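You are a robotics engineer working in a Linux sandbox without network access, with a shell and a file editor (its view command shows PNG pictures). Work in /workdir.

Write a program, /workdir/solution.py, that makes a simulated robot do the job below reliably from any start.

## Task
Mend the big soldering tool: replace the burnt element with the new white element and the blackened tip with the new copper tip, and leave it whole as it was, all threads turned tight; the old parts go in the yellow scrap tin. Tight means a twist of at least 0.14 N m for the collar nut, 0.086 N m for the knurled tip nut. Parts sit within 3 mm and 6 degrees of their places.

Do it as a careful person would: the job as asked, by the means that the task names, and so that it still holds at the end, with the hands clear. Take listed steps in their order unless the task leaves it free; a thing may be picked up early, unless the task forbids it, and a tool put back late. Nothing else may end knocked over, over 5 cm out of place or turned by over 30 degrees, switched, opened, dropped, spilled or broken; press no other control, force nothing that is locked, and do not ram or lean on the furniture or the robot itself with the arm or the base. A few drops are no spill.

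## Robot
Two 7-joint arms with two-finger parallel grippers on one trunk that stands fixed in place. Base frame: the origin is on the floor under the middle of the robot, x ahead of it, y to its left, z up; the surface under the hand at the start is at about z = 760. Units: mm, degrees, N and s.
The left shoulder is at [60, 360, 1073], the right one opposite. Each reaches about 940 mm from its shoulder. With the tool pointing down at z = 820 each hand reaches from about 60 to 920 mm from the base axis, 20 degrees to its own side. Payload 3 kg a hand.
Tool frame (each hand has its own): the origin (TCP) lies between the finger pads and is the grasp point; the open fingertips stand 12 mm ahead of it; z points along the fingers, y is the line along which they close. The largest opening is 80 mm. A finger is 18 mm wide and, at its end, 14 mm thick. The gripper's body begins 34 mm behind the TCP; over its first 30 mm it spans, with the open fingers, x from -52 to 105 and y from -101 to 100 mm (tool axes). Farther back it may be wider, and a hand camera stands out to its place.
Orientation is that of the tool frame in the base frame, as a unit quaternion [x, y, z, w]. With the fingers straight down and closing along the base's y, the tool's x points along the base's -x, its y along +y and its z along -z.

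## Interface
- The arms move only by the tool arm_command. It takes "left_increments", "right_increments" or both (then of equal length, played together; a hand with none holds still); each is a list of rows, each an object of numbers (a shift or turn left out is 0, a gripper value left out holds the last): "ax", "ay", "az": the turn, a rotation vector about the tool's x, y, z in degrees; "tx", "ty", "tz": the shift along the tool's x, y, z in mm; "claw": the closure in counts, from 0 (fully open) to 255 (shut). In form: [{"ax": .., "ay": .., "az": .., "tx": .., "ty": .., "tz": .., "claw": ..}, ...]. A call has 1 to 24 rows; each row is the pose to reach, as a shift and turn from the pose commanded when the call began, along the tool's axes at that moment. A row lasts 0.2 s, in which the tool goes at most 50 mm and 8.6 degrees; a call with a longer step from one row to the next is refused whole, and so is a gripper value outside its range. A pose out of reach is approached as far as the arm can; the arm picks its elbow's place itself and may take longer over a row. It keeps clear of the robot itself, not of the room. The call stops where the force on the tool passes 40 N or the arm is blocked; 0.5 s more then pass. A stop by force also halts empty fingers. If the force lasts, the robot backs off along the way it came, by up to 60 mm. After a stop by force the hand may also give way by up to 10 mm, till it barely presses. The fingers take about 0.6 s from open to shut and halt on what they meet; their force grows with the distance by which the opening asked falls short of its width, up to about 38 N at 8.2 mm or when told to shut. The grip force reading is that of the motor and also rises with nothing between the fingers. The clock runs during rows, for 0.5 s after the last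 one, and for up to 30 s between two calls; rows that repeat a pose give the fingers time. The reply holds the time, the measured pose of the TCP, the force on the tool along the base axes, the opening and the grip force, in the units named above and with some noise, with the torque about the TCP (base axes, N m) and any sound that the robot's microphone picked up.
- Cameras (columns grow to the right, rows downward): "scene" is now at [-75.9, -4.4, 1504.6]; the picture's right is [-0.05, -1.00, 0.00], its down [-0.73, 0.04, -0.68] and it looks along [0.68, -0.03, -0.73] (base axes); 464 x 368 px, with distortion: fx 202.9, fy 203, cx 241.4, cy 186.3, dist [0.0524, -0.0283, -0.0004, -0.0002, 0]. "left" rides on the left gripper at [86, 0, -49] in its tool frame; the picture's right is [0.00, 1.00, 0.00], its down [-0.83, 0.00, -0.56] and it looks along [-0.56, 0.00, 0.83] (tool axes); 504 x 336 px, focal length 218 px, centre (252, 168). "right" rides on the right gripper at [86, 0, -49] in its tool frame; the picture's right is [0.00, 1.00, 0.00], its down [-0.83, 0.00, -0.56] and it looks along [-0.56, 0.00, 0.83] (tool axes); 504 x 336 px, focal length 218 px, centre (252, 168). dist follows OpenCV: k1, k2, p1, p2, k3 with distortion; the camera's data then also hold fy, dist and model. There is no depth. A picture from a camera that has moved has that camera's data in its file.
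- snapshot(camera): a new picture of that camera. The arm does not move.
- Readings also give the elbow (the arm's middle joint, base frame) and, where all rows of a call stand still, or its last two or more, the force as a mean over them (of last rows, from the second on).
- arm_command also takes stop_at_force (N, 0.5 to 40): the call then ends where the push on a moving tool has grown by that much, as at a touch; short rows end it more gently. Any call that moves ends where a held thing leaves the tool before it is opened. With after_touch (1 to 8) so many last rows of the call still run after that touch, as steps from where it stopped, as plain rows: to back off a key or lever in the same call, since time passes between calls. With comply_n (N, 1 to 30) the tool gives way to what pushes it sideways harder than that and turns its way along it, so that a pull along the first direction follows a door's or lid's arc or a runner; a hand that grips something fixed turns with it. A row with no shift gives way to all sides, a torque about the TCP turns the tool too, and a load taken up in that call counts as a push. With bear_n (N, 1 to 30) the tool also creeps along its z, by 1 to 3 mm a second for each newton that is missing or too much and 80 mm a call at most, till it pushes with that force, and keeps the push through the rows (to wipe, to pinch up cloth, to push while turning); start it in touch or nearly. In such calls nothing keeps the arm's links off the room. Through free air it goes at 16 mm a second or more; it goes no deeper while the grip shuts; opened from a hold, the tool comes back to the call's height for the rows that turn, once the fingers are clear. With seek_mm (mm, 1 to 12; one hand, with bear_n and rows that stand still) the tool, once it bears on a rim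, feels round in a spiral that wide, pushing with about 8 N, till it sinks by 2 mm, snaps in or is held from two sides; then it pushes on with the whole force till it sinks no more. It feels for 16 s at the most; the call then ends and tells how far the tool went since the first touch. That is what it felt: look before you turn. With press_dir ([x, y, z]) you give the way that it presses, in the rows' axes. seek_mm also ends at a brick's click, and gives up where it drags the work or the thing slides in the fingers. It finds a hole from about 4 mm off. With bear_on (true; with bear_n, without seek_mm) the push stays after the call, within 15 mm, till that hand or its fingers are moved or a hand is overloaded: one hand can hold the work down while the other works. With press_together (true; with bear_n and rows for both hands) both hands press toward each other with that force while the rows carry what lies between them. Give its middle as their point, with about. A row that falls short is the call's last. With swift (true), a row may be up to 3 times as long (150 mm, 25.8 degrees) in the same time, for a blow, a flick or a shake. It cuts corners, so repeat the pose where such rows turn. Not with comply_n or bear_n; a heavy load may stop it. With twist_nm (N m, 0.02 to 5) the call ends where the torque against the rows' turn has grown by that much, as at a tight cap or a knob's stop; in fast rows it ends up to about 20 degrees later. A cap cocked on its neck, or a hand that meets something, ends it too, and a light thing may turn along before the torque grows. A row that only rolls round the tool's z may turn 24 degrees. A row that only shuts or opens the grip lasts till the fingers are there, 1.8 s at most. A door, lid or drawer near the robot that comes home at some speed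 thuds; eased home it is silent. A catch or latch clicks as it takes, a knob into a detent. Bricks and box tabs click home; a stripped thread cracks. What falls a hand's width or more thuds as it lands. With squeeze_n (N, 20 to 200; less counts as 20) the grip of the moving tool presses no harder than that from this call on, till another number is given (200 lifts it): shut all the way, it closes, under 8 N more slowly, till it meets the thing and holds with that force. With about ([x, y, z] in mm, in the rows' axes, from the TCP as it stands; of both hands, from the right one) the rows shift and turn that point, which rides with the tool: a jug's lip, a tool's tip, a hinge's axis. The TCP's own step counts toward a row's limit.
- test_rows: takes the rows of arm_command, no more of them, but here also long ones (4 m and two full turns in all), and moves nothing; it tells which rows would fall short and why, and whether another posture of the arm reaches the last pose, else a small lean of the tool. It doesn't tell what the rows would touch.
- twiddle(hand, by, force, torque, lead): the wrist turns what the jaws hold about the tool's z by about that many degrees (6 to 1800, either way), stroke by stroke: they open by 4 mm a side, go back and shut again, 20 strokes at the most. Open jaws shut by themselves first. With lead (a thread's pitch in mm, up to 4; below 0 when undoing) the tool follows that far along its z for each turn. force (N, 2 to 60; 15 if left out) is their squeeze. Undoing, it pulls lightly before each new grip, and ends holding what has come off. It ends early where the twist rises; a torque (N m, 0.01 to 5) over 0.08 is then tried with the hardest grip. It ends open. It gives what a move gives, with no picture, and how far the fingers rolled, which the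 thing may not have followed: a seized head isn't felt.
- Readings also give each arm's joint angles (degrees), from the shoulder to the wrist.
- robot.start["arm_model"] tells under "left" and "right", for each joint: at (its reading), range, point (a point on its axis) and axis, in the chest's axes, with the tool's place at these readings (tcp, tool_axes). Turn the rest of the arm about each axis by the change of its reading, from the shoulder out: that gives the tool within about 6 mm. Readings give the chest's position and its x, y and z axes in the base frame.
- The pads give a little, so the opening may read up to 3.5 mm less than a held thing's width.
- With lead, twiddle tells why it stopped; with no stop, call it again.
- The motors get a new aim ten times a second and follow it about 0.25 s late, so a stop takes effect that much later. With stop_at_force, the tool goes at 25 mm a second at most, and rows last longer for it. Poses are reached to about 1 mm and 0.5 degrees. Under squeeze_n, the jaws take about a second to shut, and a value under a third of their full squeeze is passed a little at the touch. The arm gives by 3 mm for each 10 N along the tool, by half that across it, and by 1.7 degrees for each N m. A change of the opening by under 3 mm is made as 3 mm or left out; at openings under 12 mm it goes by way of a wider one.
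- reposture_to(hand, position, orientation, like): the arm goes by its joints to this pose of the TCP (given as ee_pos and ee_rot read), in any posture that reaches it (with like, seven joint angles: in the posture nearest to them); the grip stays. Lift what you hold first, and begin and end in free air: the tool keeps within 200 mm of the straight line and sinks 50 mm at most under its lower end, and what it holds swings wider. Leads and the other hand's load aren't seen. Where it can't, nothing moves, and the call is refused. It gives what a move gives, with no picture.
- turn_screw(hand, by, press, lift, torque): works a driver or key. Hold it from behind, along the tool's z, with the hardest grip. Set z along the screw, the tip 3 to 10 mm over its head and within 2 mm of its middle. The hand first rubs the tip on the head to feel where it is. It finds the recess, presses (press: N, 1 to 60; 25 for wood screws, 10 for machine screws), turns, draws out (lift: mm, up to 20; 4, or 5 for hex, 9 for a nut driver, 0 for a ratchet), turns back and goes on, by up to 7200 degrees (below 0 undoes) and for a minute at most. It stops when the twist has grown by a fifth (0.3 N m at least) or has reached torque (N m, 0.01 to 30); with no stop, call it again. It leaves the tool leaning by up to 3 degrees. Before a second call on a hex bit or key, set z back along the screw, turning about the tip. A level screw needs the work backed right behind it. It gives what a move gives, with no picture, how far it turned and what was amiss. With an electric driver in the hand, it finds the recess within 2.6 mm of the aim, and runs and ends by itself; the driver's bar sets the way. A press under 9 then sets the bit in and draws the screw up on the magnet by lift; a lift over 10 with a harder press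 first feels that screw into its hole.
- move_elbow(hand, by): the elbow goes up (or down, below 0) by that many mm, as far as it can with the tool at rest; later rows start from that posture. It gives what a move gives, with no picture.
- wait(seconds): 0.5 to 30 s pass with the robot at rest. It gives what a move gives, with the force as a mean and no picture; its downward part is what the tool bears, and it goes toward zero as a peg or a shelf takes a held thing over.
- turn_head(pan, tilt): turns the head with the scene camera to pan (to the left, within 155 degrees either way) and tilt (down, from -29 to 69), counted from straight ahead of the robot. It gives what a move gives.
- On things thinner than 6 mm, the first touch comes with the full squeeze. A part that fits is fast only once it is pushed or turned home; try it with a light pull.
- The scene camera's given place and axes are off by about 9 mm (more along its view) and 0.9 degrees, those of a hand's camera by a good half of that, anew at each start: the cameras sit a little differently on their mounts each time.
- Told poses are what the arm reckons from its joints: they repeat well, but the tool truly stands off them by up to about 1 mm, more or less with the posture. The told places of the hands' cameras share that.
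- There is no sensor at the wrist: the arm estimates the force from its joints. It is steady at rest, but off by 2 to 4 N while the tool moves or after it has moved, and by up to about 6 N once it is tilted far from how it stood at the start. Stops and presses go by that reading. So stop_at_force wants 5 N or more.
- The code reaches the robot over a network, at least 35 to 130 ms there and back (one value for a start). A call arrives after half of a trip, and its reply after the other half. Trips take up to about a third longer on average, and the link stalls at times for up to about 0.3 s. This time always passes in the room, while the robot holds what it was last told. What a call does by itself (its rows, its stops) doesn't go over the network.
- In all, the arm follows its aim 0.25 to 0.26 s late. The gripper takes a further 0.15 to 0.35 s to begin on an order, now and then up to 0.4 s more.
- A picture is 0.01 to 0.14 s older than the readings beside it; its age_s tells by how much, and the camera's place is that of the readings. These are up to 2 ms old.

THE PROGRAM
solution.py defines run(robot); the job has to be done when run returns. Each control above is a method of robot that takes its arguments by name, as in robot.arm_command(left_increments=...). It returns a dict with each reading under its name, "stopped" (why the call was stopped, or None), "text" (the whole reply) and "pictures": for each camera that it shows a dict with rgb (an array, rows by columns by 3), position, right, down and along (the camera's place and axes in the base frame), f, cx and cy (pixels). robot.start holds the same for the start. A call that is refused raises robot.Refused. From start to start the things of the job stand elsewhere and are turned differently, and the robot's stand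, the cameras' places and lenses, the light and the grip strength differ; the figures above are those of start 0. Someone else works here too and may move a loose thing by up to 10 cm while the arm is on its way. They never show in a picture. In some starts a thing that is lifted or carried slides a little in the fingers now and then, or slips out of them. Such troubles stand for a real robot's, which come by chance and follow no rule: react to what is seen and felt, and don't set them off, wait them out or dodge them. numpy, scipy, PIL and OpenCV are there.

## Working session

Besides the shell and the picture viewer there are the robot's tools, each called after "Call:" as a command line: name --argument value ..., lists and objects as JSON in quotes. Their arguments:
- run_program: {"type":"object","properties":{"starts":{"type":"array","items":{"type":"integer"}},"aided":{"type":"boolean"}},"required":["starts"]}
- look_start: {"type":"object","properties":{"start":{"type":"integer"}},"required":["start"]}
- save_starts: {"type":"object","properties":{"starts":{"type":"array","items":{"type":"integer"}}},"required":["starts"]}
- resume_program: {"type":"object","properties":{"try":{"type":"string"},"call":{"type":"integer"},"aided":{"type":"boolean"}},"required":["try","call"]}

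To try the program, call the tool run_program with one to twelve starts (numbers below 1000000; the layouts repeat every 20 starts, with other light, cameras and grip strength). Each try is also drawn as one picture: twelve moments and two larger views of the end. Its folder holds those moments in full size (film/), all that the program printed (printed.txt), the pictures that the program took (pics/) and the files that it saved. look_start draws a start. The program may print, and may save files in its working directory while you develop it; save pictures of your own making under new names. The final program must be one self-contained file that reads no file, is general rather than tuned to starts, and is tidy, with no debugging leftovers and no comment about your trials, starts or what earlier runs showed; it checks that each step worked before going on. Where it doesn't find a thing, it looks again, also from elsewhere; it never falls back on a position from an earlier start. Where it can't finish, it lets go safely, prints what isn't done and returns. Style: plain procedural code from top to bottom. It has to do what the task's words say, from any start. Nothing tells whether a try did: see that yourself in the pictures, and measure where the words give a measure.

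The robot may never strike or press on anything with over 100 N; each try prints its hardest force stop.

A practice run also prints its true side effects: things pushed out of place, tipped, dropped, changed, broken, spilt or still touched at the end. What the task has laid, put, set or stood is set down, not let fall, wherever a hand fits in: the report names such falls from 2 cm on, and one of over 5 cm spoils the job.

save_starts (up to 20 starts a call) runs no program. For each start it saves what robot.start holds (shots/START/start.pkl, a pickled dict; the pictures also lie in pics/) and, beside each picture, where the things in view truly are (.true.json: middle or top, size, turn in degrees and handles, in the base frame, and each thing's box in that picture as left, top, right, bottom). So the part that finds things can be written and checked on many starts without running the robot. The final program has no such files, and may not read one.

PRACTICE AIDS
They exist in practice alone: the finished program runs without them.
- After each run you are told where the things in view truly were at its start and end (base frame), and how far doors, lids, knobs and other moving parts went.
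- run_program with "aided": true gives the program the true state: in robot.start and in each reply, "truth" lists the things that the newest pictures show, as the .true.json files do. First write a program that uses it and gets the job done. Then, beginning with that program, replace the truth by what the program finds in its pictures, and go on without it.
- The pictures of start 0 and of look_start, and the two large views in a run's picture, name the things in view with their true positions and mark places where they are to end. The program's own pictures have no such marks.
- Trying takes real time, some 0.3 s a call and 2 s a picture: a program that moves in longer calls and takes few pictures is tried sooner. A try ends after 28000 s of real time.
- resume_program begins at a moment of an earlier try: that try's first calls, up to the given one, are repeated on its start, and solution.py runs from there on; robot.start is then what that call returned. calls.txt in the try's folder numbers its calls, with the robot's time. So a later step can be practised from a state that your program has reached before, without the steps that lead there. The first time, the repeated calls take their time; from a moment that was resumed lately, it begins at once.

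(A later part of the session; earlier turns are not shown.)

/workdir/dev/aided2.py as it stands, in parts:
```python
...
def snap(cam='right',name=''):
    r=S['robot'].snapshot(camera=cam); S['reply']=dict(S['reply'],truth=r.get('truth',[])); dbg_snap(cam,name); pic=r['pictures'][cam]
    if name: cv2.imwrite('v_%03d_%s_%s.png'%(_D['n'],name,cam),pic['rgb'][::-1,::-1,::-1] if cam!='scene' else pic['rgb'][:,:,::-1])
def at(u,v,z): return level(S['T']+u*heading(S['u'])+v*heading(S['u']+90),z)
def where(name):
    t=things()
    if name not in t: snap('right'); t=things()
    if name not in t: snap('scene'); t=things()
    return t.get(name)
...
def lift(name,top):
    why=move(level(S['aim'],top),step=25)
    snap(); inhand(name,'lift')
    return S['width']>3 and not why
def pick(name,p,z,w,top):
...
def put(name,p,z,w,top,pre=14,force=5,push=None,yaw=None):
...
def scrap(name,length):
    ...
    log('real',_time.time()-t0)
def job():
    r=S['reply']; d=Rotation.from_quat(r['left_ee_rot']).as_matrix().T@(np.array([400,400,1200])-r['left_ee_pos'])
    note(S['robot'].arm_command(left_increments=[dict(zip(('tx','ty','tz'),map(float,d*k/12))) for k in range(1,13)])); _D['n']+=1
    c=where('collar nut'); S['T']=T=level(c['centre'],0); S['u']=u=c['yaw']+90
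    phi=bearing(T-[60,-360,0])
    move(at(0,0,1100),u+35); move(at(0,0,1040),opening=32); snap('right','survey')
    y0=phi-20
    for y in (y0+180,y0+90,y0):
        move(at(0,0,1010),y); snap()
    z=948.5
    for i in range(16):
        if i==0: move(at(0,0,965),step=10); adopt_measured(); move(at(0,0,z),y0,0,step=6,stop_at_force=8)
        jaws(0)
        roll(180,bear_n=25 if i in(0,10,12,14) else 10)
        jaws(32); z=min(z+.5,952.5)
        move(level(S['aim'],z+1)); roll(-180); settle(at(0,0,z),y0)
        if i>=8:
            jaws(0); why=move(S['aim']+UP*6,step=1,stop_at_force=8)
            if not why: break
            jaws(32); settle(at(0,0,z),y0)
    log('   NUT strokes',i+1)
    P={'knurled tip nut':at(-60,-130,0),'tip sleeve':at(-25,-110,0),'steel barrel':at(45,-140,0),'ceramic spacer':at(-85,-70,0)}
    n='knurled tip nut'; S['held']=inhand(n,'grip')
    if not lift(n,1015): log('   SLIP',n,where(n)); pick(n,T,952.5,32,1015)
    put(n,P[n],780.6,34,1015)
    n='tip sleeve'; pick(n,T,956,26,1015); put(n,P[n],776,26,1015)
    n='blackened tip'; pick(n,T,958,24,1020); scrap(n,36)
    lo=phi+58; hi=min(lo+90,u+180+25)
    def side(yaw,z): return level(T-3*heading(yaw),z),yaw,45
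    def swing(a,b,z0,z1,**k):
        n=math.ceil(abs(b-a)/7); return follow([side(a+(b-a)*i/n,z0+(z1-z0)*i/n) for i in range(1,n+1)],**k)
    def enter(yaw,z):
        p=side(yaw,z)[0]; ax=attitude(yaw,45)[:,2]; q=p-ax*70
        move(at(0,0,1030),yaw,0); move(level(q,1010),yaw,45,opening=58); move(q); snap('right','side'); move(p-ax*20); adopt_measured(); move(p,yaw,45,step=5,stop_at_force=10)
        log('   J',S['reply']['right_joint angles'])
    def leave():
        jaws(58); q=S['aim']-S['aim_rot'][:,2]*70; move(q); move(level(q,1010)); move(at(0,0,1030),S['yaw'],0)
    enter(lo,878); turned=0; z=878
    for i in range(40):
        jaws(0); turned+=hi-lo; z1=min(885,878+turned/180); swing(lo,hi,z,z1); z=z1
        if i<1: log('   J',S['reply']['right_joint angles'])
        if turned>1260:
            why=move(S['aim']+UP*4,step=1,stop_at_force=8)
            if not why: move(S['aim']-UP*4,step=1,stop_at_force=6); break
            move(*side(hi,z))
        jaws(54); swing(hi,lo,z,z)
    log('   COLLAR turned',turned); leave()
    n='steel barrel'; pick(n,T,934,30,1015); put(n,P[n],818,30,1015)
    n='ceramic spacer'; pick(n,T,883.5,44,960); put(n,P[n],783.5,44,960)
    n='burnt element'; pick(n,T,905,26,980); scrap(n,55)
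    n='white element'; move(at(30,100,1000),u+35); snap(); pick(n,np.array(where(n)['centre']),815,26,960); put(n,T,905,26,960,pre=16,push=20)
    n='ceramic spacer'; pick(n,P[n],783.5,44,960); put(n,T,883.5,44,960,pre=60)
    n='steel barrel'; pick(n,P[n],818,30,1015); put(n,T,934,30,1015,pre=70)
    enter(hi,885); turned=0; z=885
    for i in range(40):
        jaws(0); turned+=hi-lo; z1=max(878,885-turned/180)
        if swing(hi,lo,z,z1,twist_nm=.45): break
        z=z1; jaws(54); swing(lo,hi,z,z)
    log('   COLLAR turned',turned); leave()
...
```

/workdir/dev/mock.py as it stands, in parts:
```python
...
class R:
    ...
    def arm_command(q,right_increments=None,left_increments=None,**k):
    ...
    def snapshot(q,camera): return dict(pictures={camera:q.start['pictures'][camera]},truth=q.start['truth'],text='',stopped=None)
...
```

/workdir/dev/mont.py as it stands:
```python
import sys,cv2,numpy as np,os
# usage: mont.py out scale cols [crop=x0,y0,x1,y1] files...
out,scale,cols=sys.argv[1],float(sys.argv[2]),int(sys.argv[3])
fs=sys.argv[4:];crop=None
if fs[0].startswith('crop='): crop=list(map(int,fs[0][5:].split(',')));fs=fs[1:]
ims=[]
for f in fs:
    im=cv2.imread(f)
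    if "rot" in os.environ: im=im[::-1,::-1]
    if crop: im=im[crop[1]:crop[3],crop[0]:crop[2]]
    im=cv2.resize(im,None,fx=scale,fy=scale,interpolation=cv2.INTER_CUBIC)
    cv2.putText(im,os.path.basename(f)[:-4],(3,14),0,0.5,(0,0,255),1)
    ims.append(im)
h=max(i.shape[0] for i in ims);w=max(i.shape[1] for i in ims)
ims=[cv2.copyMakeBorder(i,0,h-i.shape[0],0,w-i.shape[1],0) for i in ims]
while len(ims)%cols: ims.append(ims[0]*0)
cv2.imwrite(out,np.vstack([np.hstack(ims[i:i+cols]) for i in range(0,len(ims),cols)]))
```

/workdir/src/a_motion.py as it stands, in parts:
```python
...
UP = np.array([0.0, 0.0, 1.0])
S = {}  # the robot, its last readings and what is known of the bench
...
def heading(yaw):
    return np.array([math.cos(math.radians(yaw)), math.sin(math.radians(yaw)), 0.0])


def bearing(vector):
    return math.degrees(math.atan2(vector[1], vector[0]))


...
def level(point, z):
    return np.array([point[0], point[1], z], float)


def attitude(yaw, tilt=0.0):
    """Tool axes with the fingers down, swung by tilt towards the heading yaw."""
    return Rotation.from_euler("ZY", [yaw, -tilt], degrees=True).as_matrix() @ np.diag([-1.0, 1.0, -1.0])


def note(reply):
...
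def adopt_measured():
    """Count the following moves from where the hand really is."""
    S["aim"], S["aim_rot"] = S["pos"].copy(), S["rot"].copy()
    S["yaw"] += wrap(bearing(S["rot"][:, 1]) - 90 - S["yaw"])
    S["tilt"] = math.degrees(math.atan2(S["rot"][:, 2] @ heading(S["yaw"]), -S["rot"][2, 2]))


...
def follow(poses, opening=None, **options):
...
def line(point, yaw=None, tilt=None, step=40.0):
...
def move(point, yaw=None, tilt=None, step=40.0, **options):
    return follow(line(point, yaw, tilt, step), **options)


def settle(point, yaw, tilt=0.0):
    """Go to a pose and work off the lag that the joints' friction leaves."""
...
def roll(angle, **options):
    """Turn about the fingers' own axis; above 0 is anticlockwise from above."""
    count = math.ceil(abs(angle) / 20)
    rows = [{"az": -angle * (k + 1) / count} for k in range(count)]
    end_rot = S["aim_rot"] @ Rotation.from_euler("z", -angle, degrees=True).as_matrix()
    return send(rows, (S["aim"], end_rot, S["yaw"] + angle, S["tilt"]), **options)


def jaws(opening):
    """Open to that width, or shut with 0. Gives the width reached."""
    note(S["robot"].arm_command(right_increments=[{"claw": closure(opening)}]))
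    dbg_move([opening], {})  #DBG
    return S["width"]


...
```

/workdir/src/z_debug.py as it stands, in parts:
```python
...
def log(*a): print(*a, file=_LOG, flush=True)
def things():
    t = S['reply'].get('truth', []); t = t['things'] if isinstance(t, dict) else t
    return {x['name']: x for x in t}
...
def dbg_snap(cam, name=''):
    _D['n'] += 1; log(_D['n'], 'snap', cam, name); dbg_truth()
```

```bash
cd /workdir; c(){ f=runs/021_start$1/log.txt; n=$(grep -n "$2" $f | head -${5:-1} | tail -1 | cut -d: -f1); echo "== $1 $2"; sed -n "$((n-$3)),$((n+$4))p" $f | cut -c1-190; }; c 1 "SLIP" 9 0 2;  c 1 "SLIP" 9 0 3; python3 - <<'EOF'
import re,glob,numpy as np
for f in sorted(glob.glob('runs/021*/log.txt')):
    out=[];g=None
    for l in open(f):
        m=re.match(r'\s+INHAND (\S+) (\S+) \[(.*)\] tilt (\d+) w (\S+)',l)
        if m:
            d=np.array(list(map(float,m[3].split())));t=int(m[4])
            if m[2]=='grip': g=d;t0=t; out.append([m[1][:9],d[0],0,0,t]);continue
            if g is None or float(m[5])<3: continue
            o=out[-1];e=d-g
            if abs(e[0])>abs(o[2]):o[2]=e[0]
            if abs(e[2])>abs(o[3]):o[3]=e[2]
            if t<15: o[4]=max(o[4],t)
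    print(f[5:17],' | '.join('%s x%.1f dx%.1f dz%.1f t%d'%tuple(o) for o in out))
EOF
grep -c "g 0.0 \|g 0.1 " runs/021*/log.txt >/dev/null; grep -n "w [1-9][0-9.]* g [0-9]\.[0-9]" runs/021*/log.txt | grep "carry\|put<\|lift" | grep -v "w 2[46]\.\|w 2[35]\.[0-9] g 0\|w 3[0-9]\|w 4[34]" | cut -c1-200 | head
```

```text
== 1 SLIP
234 jaws<grab<pick p 495.9,-71,933.9 y-10 t0 e 0.9,0,-0.1 er -0.3,0,-0.2 F -1.2,0,1.3 M -0.11,-0.09,-0.09 w 13.0 g 41.0
      T steel_barrel:495,-71,876-938/-130/0 vented_heat_shield:495,-71,878-910/-121/0
   INHAND steel_barrel grip [ 0.9  0.  26.9] tilt 0 w 13.0
235 lift<pick<job p 495.5,-70.8,942.1 y-10 t0 e 0,0,0 er 0,0,0 F -0.9,-0.7,-0.4 M 0.04,-0.03,-0.03 w 12.6 g 41.1
     | stopped in row 2 (right hand): the force on the tool passed its limit at 40 N (the readings are from after the stop); the commanded pose is now the measured one
      T steel_barrel:494,-71,883-945/-120/1 vented_heat_shield:495,-71,885-917/-116/0 collar_nut:495,-71,858-890/61/0
236 snap right 
      T vented_heat_shield:495,-71,885-917/-116/1
   INHAND steel_barrel lift [ 1.5 -0.3 28.1] tilt 1 w 12.6
   SLIP steel barrel {'name': 'steel barrel', 'centre': [494.0, -71.0, 914.0], 'size': [30.0, 28.0, 62.0], 'yaw': -120.0, 'tilt': 1, 'foot_top_z': [883.0, 945.0]}
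== 1 SLIP
242 grab<pick<job p 493.8,-70.8,934.2 y-10 t0 e -0.2,0.2,0.2 er -0.5,-0.1,-0.1 F -1.1,0.9,-0.1 M -0.26,-0.12,-0.02 w 30.6 g 0.1 stop_at_force=8
243 jaws<grab<pick p 493.8,-70.8,934 y-10 t0 e -0.2,0.2,0 er -0.3,0,0.4 F -0.6,1,-0.1 M -0.17,0.04,0.04 w 12.6 g 40.9
      T steel_barrel:495,-71,876-938/-122/0 vented_heat_shield:495,-71,878-910/-121/0
   INHAND steel_barrel grip [-1.2  0.2 27. ] tilt 0 w 12.6
244 lift<pick<job p 493.8,-71.6,1005.1 y-10 t-0 e 0,0,0 er 0,0,0 F -1.9,0.2,-0.1 M -0.13,-0.07,-0.07 w 0.0 g 32.2
     | stopped in row 4 (right hand): the held thing left the tool; the commanded pose is now the measured one
      T steel_barrel:495,-71,876-938/-121/0 vented_heat_shield:495,-70,878-910/-122/0
245 snap right 
   INHAND steel_barrel lift [-1.5  1.  98.1] tilt 0 w 0.0
   SLIP steel barrel {'name': 'steel barrel', 'centre': [495.0, -71.0, 907.0], 'size': [30.0, 28.0, 62.0], 'yaw': -121.0, 'tilt': 0, 'foot_top_z': [876.0, 938.0]}
021_start0/l knurled_t x-0.1 dx-0.8 dz0.3 t0 | tip_sleev x0.2 dx0.3 dz0.6 t0 | blackened x0.1 dx-0.4 dz-0.6 t1 | steel_bar x-0.1 dx0.7 dz0.4 t0 | ceramic_s x0.3 dx-0.4 dz0.2 t0 | burnt_ele x0.4 dx-0.5 dz0.4 t0 | white_ele x-0.3 dx1.0 dz-0.7 t0 | ceramic_s x-0.3 dx0.2 dz-0.4 t0 | steel_bar x1.1 dx-0.4 dz0.6 t1 | copper_ti x0.4 dx0.7 dz-0.4 t1 | tip_sleev x-0.6 dx1.2 dz-0.6 t0 | knurled_t x-0.3 dx0.3 dz0.8 t0
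021_start1/l knurled_t x0.1 dx-0.6 dz-0.4 t1 | tip_sleev x-0.1 dx-0.8 dz0.7 t0 | blackened x0.9 dx-0.9 dz-0.3 t0 | steel_bar x0.1 dx0.0 dz0.0 t1 | steel_bar x0.9 dx0.6 dz1.2 t1 | steel_bar x-1.2 dx0.0 dz0.0 t0
021_start10/ knurled_t x-0.7 dx0.4 dz-0.8 t0 | tip_sleev x-0.2 dx-0.4 dz0.3 t1 | blackened x-0.5 dx0.7 dz-0.4 t0 | steel_bar x0.8 dx-0.8 dz0.4 t0 | ceramic_s x-1.2 dx0.8 dz-0.5 t0 | burnt_ele x-0.5 dx0.6 dz0.4 t1 | white_ele x0.2 dx0.4 dz0.5 t0 | ceramic_s x0.3 dx-0.5 dz0.6 t0 | steel_bar x0.3 dx0.5 dz-0.5 t1 | copper_ti x-0.8 dx1.1 dz0.4 t0 | tip_sleev x0.5 dx0.3 dz-0.7 t0 | knurled_t x-2.2 dx0.8 dz0.6 t1
021_start11/ knurled_t x-1.2 dx0.8 dz-1.0 t0 | tip_sleev x-0.8 dx0.6 dz0.4 t0 | blackened x-1.1 dx0.7 dz-0.5 t0 | steel_bar x0.6 dx-1.0 dz0.4 t0 | ceramic_s x-1.0 dx0.6 dz-0.4 t0 | burnt_ele x-1.1 dx0.5 dz-0.7 t0 | white_ele x0.5 dx-1.0 dz0.5 t0 | ceramic_s x0.1 dx-0.7 dz0.7 t0 | steel_bar x-0.0 dx0.3 dz0.4 t0 | copper_ti x-0.8 dx0.9 dz-0.5 t0 | tip_sleev x0.1 dx-0.8 dz0.5 t0 | knurled_t x-1.9 dx-1.2 dz0.6 t1
021_start3/l knurled_t x-0.7 dx0.3 dz-1.1 t0 | tip_sleev x-1.3 dx0.5 dz-0.3 t0 | blackened x-1.8 dx0.7 dz-0.3 t0
021_start4/l knurled_t x0.3 dx1.2 dz-0.6 t1 | tip_sleev x0.0 dx-0.5 dz0.6 t0 | blackened x0.1 dx-2.3 dz0.7 t0 | steel_bar x0.5 dx-0.1 dz-0.4 t0 | ceramic_s x-0.2 dx-0.2 dz-0.6 t0 | burnt_ele x-0.2 dx-2.8 dz-0.9 t1 | white_ele x0.8 dx-0.5 dz-0.6 t0 | ceramic_s x-0.6 dx-0.9 dz0.4 t0 | steel_bar x0.4 dx0.5 dz-0.5 t1 | copper_ti x0.7 dx-0.9 dz-0.5 t0 | tip_sleev x0.9 dx0.3 dz0.8 t0 | knurled_t x-0.5 dx-1.0 dz1.3 t0
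021_start5/l knurled_t x-1.0 dx1.0 dz-0.5 t1 | tip_sleev x-1.4 dx-0.3 dz0.5 t0 | blackened x-0.8 dx-0.6 dz-0.3 t0 | steel_bar x-0.1 dx0.5 dz-0.2 t1 | ceramic_s x0.5 dx-0.5 dz-0.4 t0 | burnt_ele x-0.9 dx1.3 dz-0.9 t0 | white_ele x0.3 dx-0.5 dz-0.5 t0 | ceramic_s x0.7 dx-0.9 dz-0.7 t0 | steel_bar x0.6 dx0.9 dz-0.6 t1 | copper_ti x-0.3 dx1.0 dz0.5 t0 | tip_sleev x-1.3 dx-0.5 dz-0.6 t0 | knurled_t x-1.1 dx0.8 dz-0.6 t1
021_start7/l knurled_t x1.1 dx-1.2 dz-0.9 t0 | tip_sleev x0.1 dx0.3 dz0.9 t0 | blackened x-0.2 dx1.4 dz0.4 t0 | steel_bar x1.2 dx-0.4 dz0.6 t0 | ceramic_s x-0.3 dx0.4 dz0.6 t0 | burnt_ele x1.6 dx-1.0 dz-0.4 t1
runs/021_start0/log.txt:129:95 put<job<run p 431.4,-190.4,794.8 y-10 t0 e -0.2,0.1,0.2 er 0.1,0.1,0.2 F 0.7,-0.4,0.3 M 0.15,0.08,-0.05 w 19.3 g 0.0 stop_at_force=6
runs/021_start0/log.txt:513:314 jaws<put<job p 565.7,-140.7,934.6 y-10 t0 e -0.3,0.3,0 er -0.1,-0.1,-0.1 F 0.2,-0.4,0.7 M -0.03,0.01,-0.02 w 29.6 g 0.1
runs/021_start0/log.txt:515:315 put<job<run p 566,-140.8,1015 y-10 t0 e 0,0.2,0 er -0.1,0.2,-0.1 F 0,-0.4,-2.1 M 0.03,0.05,-0.02 w 29.6 g 0.1
runs/021_start10/log.txt:356:238 jaws<put<job p 462.4,-166.1,818.2 y-10 t0 e -0.4,-0.3,-0.1 er -0.1,0.1,0 F -0.1,1.2,1.3 M -0.24,0.04,0.21 w 29.6 g 0.0
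runs/021_start10/log.txt:357:239 put<job<run p 463,-165.8,1014.9 y-10 t0 e 0.2,0,-0.1 er -0.1,0.1,0 F -0.5,0.4,1 M -0.18,-0.15,0.02 w 29.6 g 0.1
runs/021_start11/log.txt:332:218 jaws<put<job p 463.1,-307.8,818 y-10 t0 e 0.3,0,0 er -0.2,-0.1,0.1 F -0.2,-0.1,-1.8 M 0.16,-0.14,-0.06 w 29.6 g 0.0
runs/021_start11/log.txt:333:219 put<job<run p 461.6,-307.4,1015.1 y-10 t0 e -1.2,0.4,0.1 er -0.1,-0.2,0.1 F -0.5,-0.8,-1 M 0.09,-0.15,0.02 w 29.6 g 0.0
runs/021_start11/log.txt:494:304 jaws<put<job p 529.8,-177.2,933.9 y-10 t0 e -0.2,-0.2,0 er 0.1,0.1,0 F -0.7,0.4,-1.2 M -0.06,0,-0.02 w 29.6 g 0.1
runs/021_start11/log.txt:495:305 put<job<run p 529.1,-177.2,1014.8 y-10 t0 e -0.9,-0.2,-0.2 er 0.1,-0,0 F -1,-0.8,-0.8 M 0.19,-0.06,0 w 29.6 g 0.0
runs/021_start4/log.txt:543:325 jaws<put<job p 601.5,-106.3,934.4 y-10 t0 e 0.5,-0.3,0 er 0.2,-0,0.1 F -1.4,0.1,1.6 M 0.02,-0.17,0.06 w 29.6 g 0.0
```

```bash
cd /workdir
ls runs/021_start0/pics | head -8; python3 dev/mont.py pics/m.png 1 4 runs/021_start*/v_*survey*.png
```

```text
000_left.json
000_left.png
000_right.json
000_right.png
000_scene.json
000_scene.png
005_right.json
005_right.png
```

View /workdir/pics/m.png

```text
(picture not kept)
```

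```bash
cd /workdir; ls . src dev; grep -n "snap" runs/021_start10/log.txt | wc -l; ls runs/021_start10/pics/*.png | wc -l; grep "snap" runs/021_start10/log.txt | awk '{printf "%s:%s%s ",$1,$3,$4}'; echo; ls runs/021_start10/pics/*.png | xargs -n1 basename | tr '\n' ' '
```

```text
.:
dev
pics
runs
shots
solution.py
src
start0

dev:
aided1.py
aided2.py
k1.py
k2.py
kin.py
last.sh
lib0.py
lib1.py
lib2.py
lib3.py
mock.py
mont.py

src:
a_motion.py
z_debug.py
50
52
4:rightsurvey 7:right 9:right 11:right 95:right 99:right 106:right 110:right 114:right 121:right 125:right 127:right 130:right 136:righttin 141:rightside 227:right 231:right 235:right 242:right 246:right 250:right 257:right 261:right 263:right 267:right 273:righttin 277:right 280:right 284:right 288:right |:snap 296:right 300:right 304:right 312:right 316:right 320:right 330:rightside 412:right 415:right 419:right 423:right 430:right 434:right 438:right 445:right 449:right 454:right 456:rightcaught 564:rightend 
000_left.png 000_right.png 000_scene.png 005_right.png 009_right.png 011_right.png 014_right.png 116_right.png 120_right.png 128_right.png 133_right.png 137_right.png 145_right.png 150_right.png 152_right.png 155_right.png 162_right.png 168_right.png 266_right.png 270_right.png 274_right.png 282_right.png 286_right.png 290_right.png 298_right.png 302_right.png 304_right.png 308_right.png 315_right.png 319_right.png 322_right.png 326_right.png 330_right.png 339_right.png 343_right.png 347_right.png 356_right.png 360_right.png 364_right.png 375_right.png 462_right.png 465_right.png 470_right.png 474_right.png 481_right.png 485_right.png 489_right.png 497_right.png 501_right.png 506_right.png 508_right.png 619_right.png 
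```

```bash
cd /workdir; p=runs/021_start10/pics; rot=1 python3 dev/mont.py pics/m.png 0.8 5 $p/{009,011,014,116,120,128,133,137,145,168,266,270,274,282,286,290,298,302,319,322,326,330,339,343,347}_right.png
```

```text
(no output)
```

View /workdir/pics/m.png

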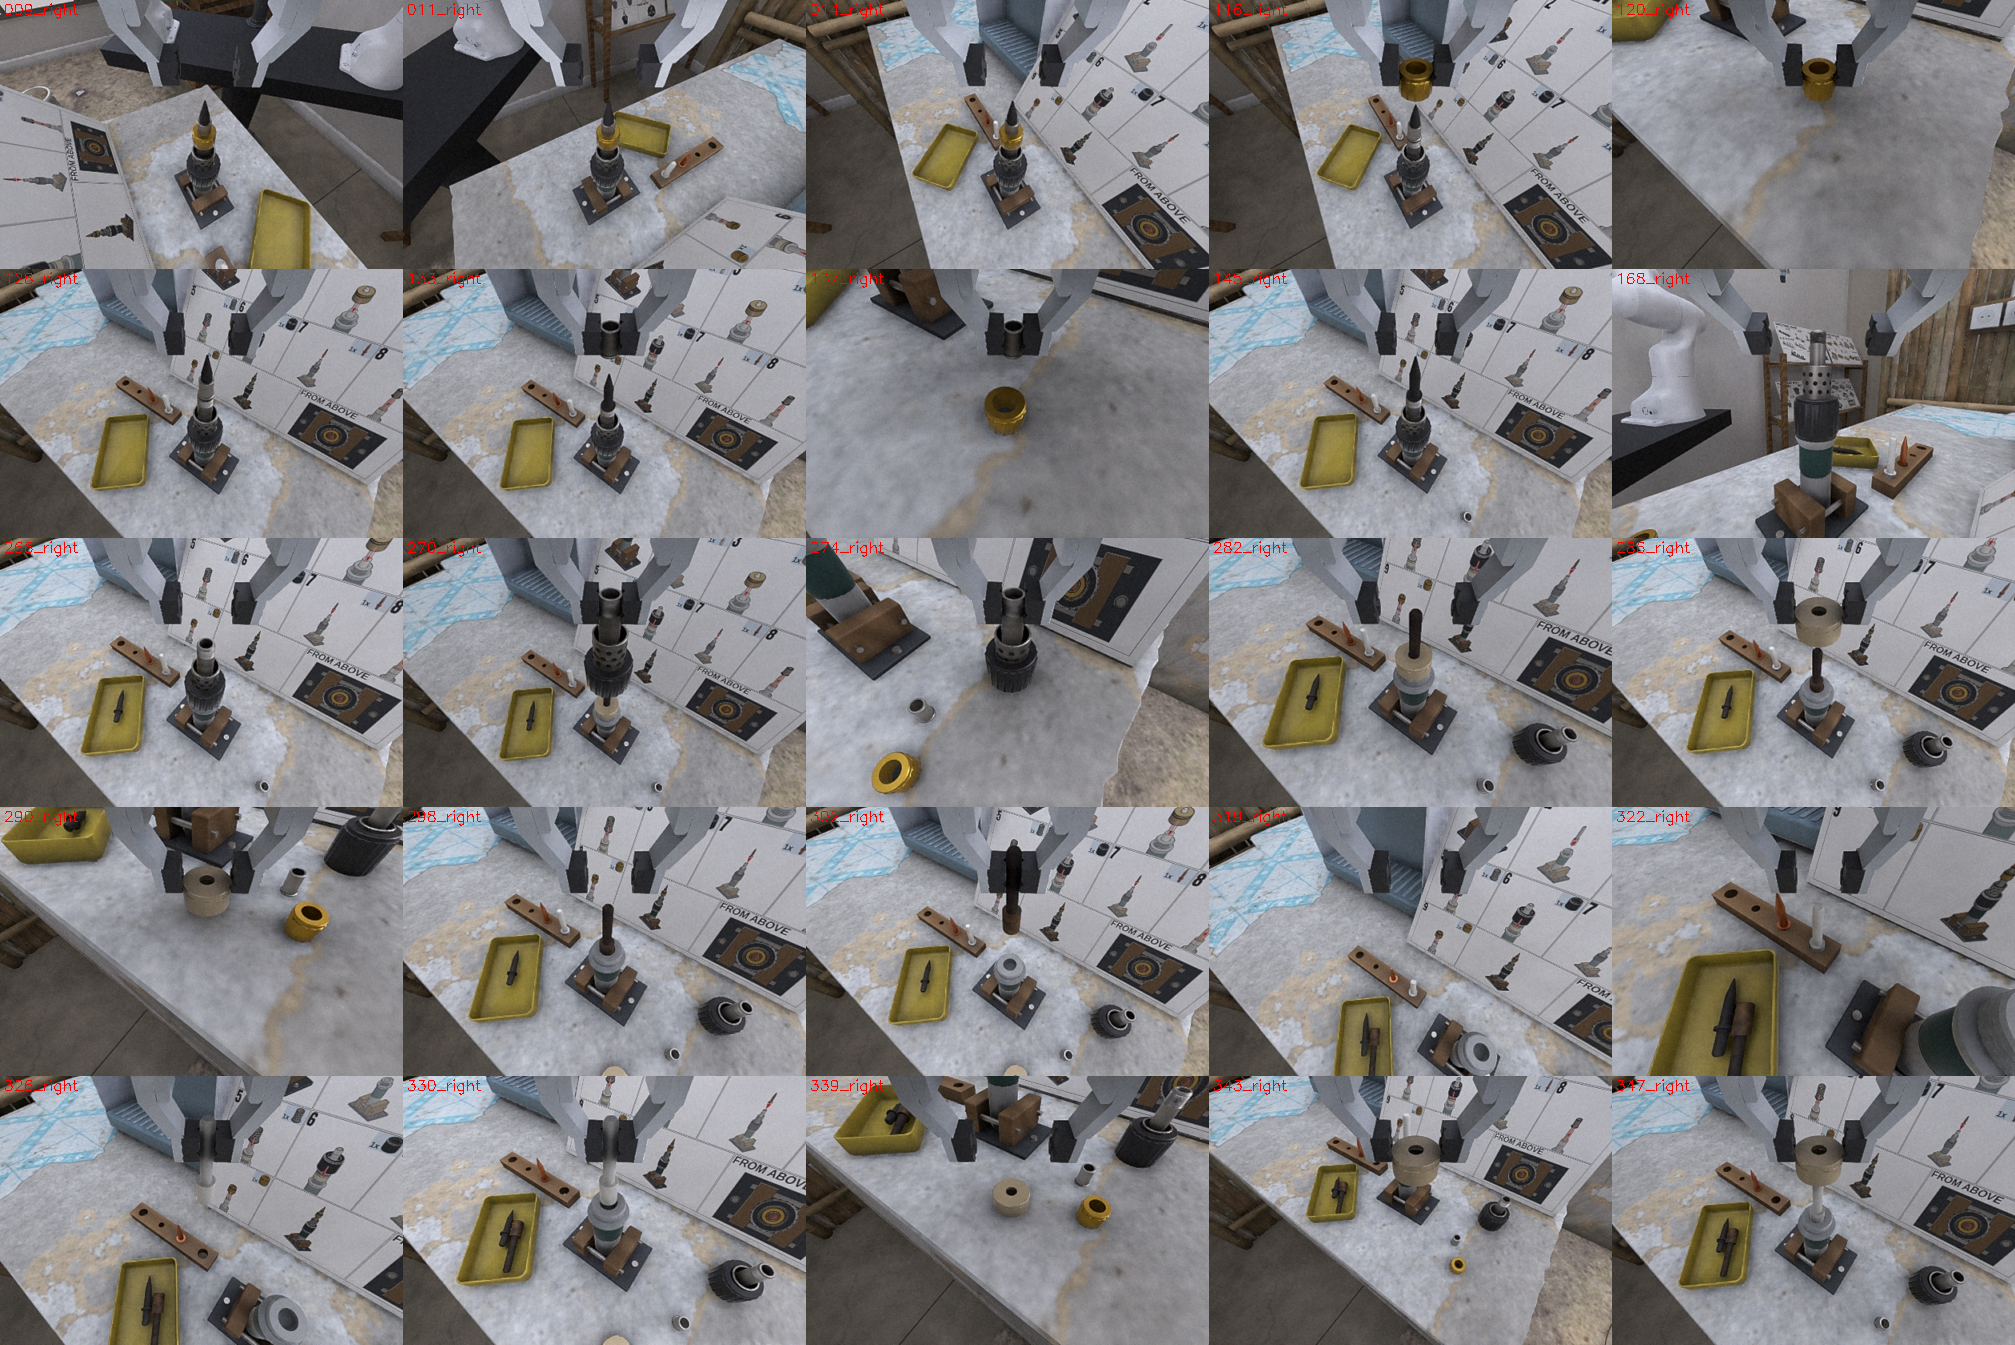

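```bash
cd /workdir; python3 - <<'EOF'
s=open('dev/aided2.py').read()
head=s[:s.index('def job():')]
job='''def job():
    r=S['reply']; d=Rotation.from_quat(r['left_ee_rot']).as_matrix().T@(np.array([400,400,1200])-r['left_ee_pos'])
    note(S['robot'].arm_command(left_increments=[dict(zip(('tx','ty','tz'),map(float,d*k/12))) for k in range(1,13)])); _D['n']+=1
    c=where('collar nut'); S['T']=T=level(c['centre'],0); S['u']=u=c['yaw']+90
    phi=bearing(T-[60,-360,0]); views=[]
    def view(p,yaw,tilt=0,tag='cal',**k):
        ps=line(p,yaw,tilt); follow(ps+[ps[-1]]*2,**k)
        r=S['robot'].snapshot(camera='right'); dbg_snap('right',tag)
        views.append(dict(r['pictures']['right'],pos=S['pos'].copy(),rot=S['rot'].copy(),tag=tag,width=S['width'],yaw=yaw,tilt=tilt))
    C=T+[8,-10,0]
    move(level(C,1120),phi-90)
    for y in range(-90,181,30): view(level(C,1040),phi+y)
    move(level(C,1060),u)
    view(level(C,1100),u); view(level(C+heading(u+90)*70,1060),u); view(level(C-heading(u+90)*70,1060),u)
    view(level(C,1050),u,20); view(level(C,1050),u,0); view(level(C,1050),u,-20)
    move(at(0,0,1040),u+35,0)
    for y in (35,125,-20): view(at(0,0,1000),u+y,tag='stack')
    move(at(0,0,1040),u+35,0); move(at(30,120,1040))
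    view(at(30,120,950),u+35,tag='rack'); view(at(30,100,860),u+35,tag='rack',opening=26); view(at(30,140,850),u+35,tag='rack'); view(at(30,140,860),u+5,tag='rack')
    move(at(30,120,1040))
    _pickle.dump(dict(views=views,T=T,u=u,truth=things()),open('views.pkl','wb'))
    if not (abs(T[0]-495)<2 and S['reply']['right_joint angles'] and abs(where('yellow scrap tin')['yaw']+7)<3) and not abs(T[1]+50)<2: return
    y0=phi-20; z=948.5
    move(at(0,0,1040),y0+180,opening=32); move(at(0,0,965),step=10); adopt_measured(); move(at(0,0,z),y0+180,0,step=6,stop_at_force=8)
    for n in (10,15,20,25,30):
        jaws(0); log('   PRESS',n)
        for k in range(3): roll(-15,bear_n=n)
        jaws(32); move(level(S['aim'],z+1)); settle(at(0,0,z),y0+180)
    roll(-180); settle(at(0,0,z),y0)
    for i in range(16):
        jaws(0)
        roll(180,bear_n=(10,15,20,25,30)[i] if i<5 else 10)
        jaws(32); z=min(z+.4,952.5)
        move(level(S['aim'],z+1)); roll(-180); settle(at(0,0,z),y0)
        if i>=9:
            jaws(0); why=move(S['aim']+UP*6,step=1,stop_at_force=8)
            if not why: break
            jaws(32); settle(at(0,0,z),y0)
    n='knurled tip nut'; lift(n,1015); put(n,at(-60,-130,0),780.6,34,1015)
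    n='tip sleeve'; pick(n,T,956,26,1015); put(n,at(-25,-110,0),776,26,1015)
    n='blackened tip'; pick(n,T,958,24,1020); scrap(n,36)
    lo=phi+58; hi=min(lo+90,u+180+25)
    def side(yaw,z): return level(T-3*heading(yaw),z),yaw,45
    p=side(hi,878)[0]; ax=attitude(hi,45)[:,2]; q=p-ax*70
    move(at(0,0,1030),hi,0); move(level(q,1010),hi,45,opening=58); move(q); snap('right','side'); move(p-ax*20); adopt_measured(); move(p,hi,45,step=5,stop_at_force=10)
    log('   COLLARTEST'); jaws(0)
    for k in range(1,25):
        follow([side(hi-3*k+d,878) for d in (2,1,0,0,0)])
        if 'crack' in S['reply']['text']: break
    jaws(54)
'''
open('dev/aided3.py','w').write(head+job)
EOF
cat src/a_motion.py src/z_debug.py dev/aided3.py > solution.py; python3 dev/mock.py 2;  python3 dev/mock.py 3
```

```text
calls 201
calls 32
```

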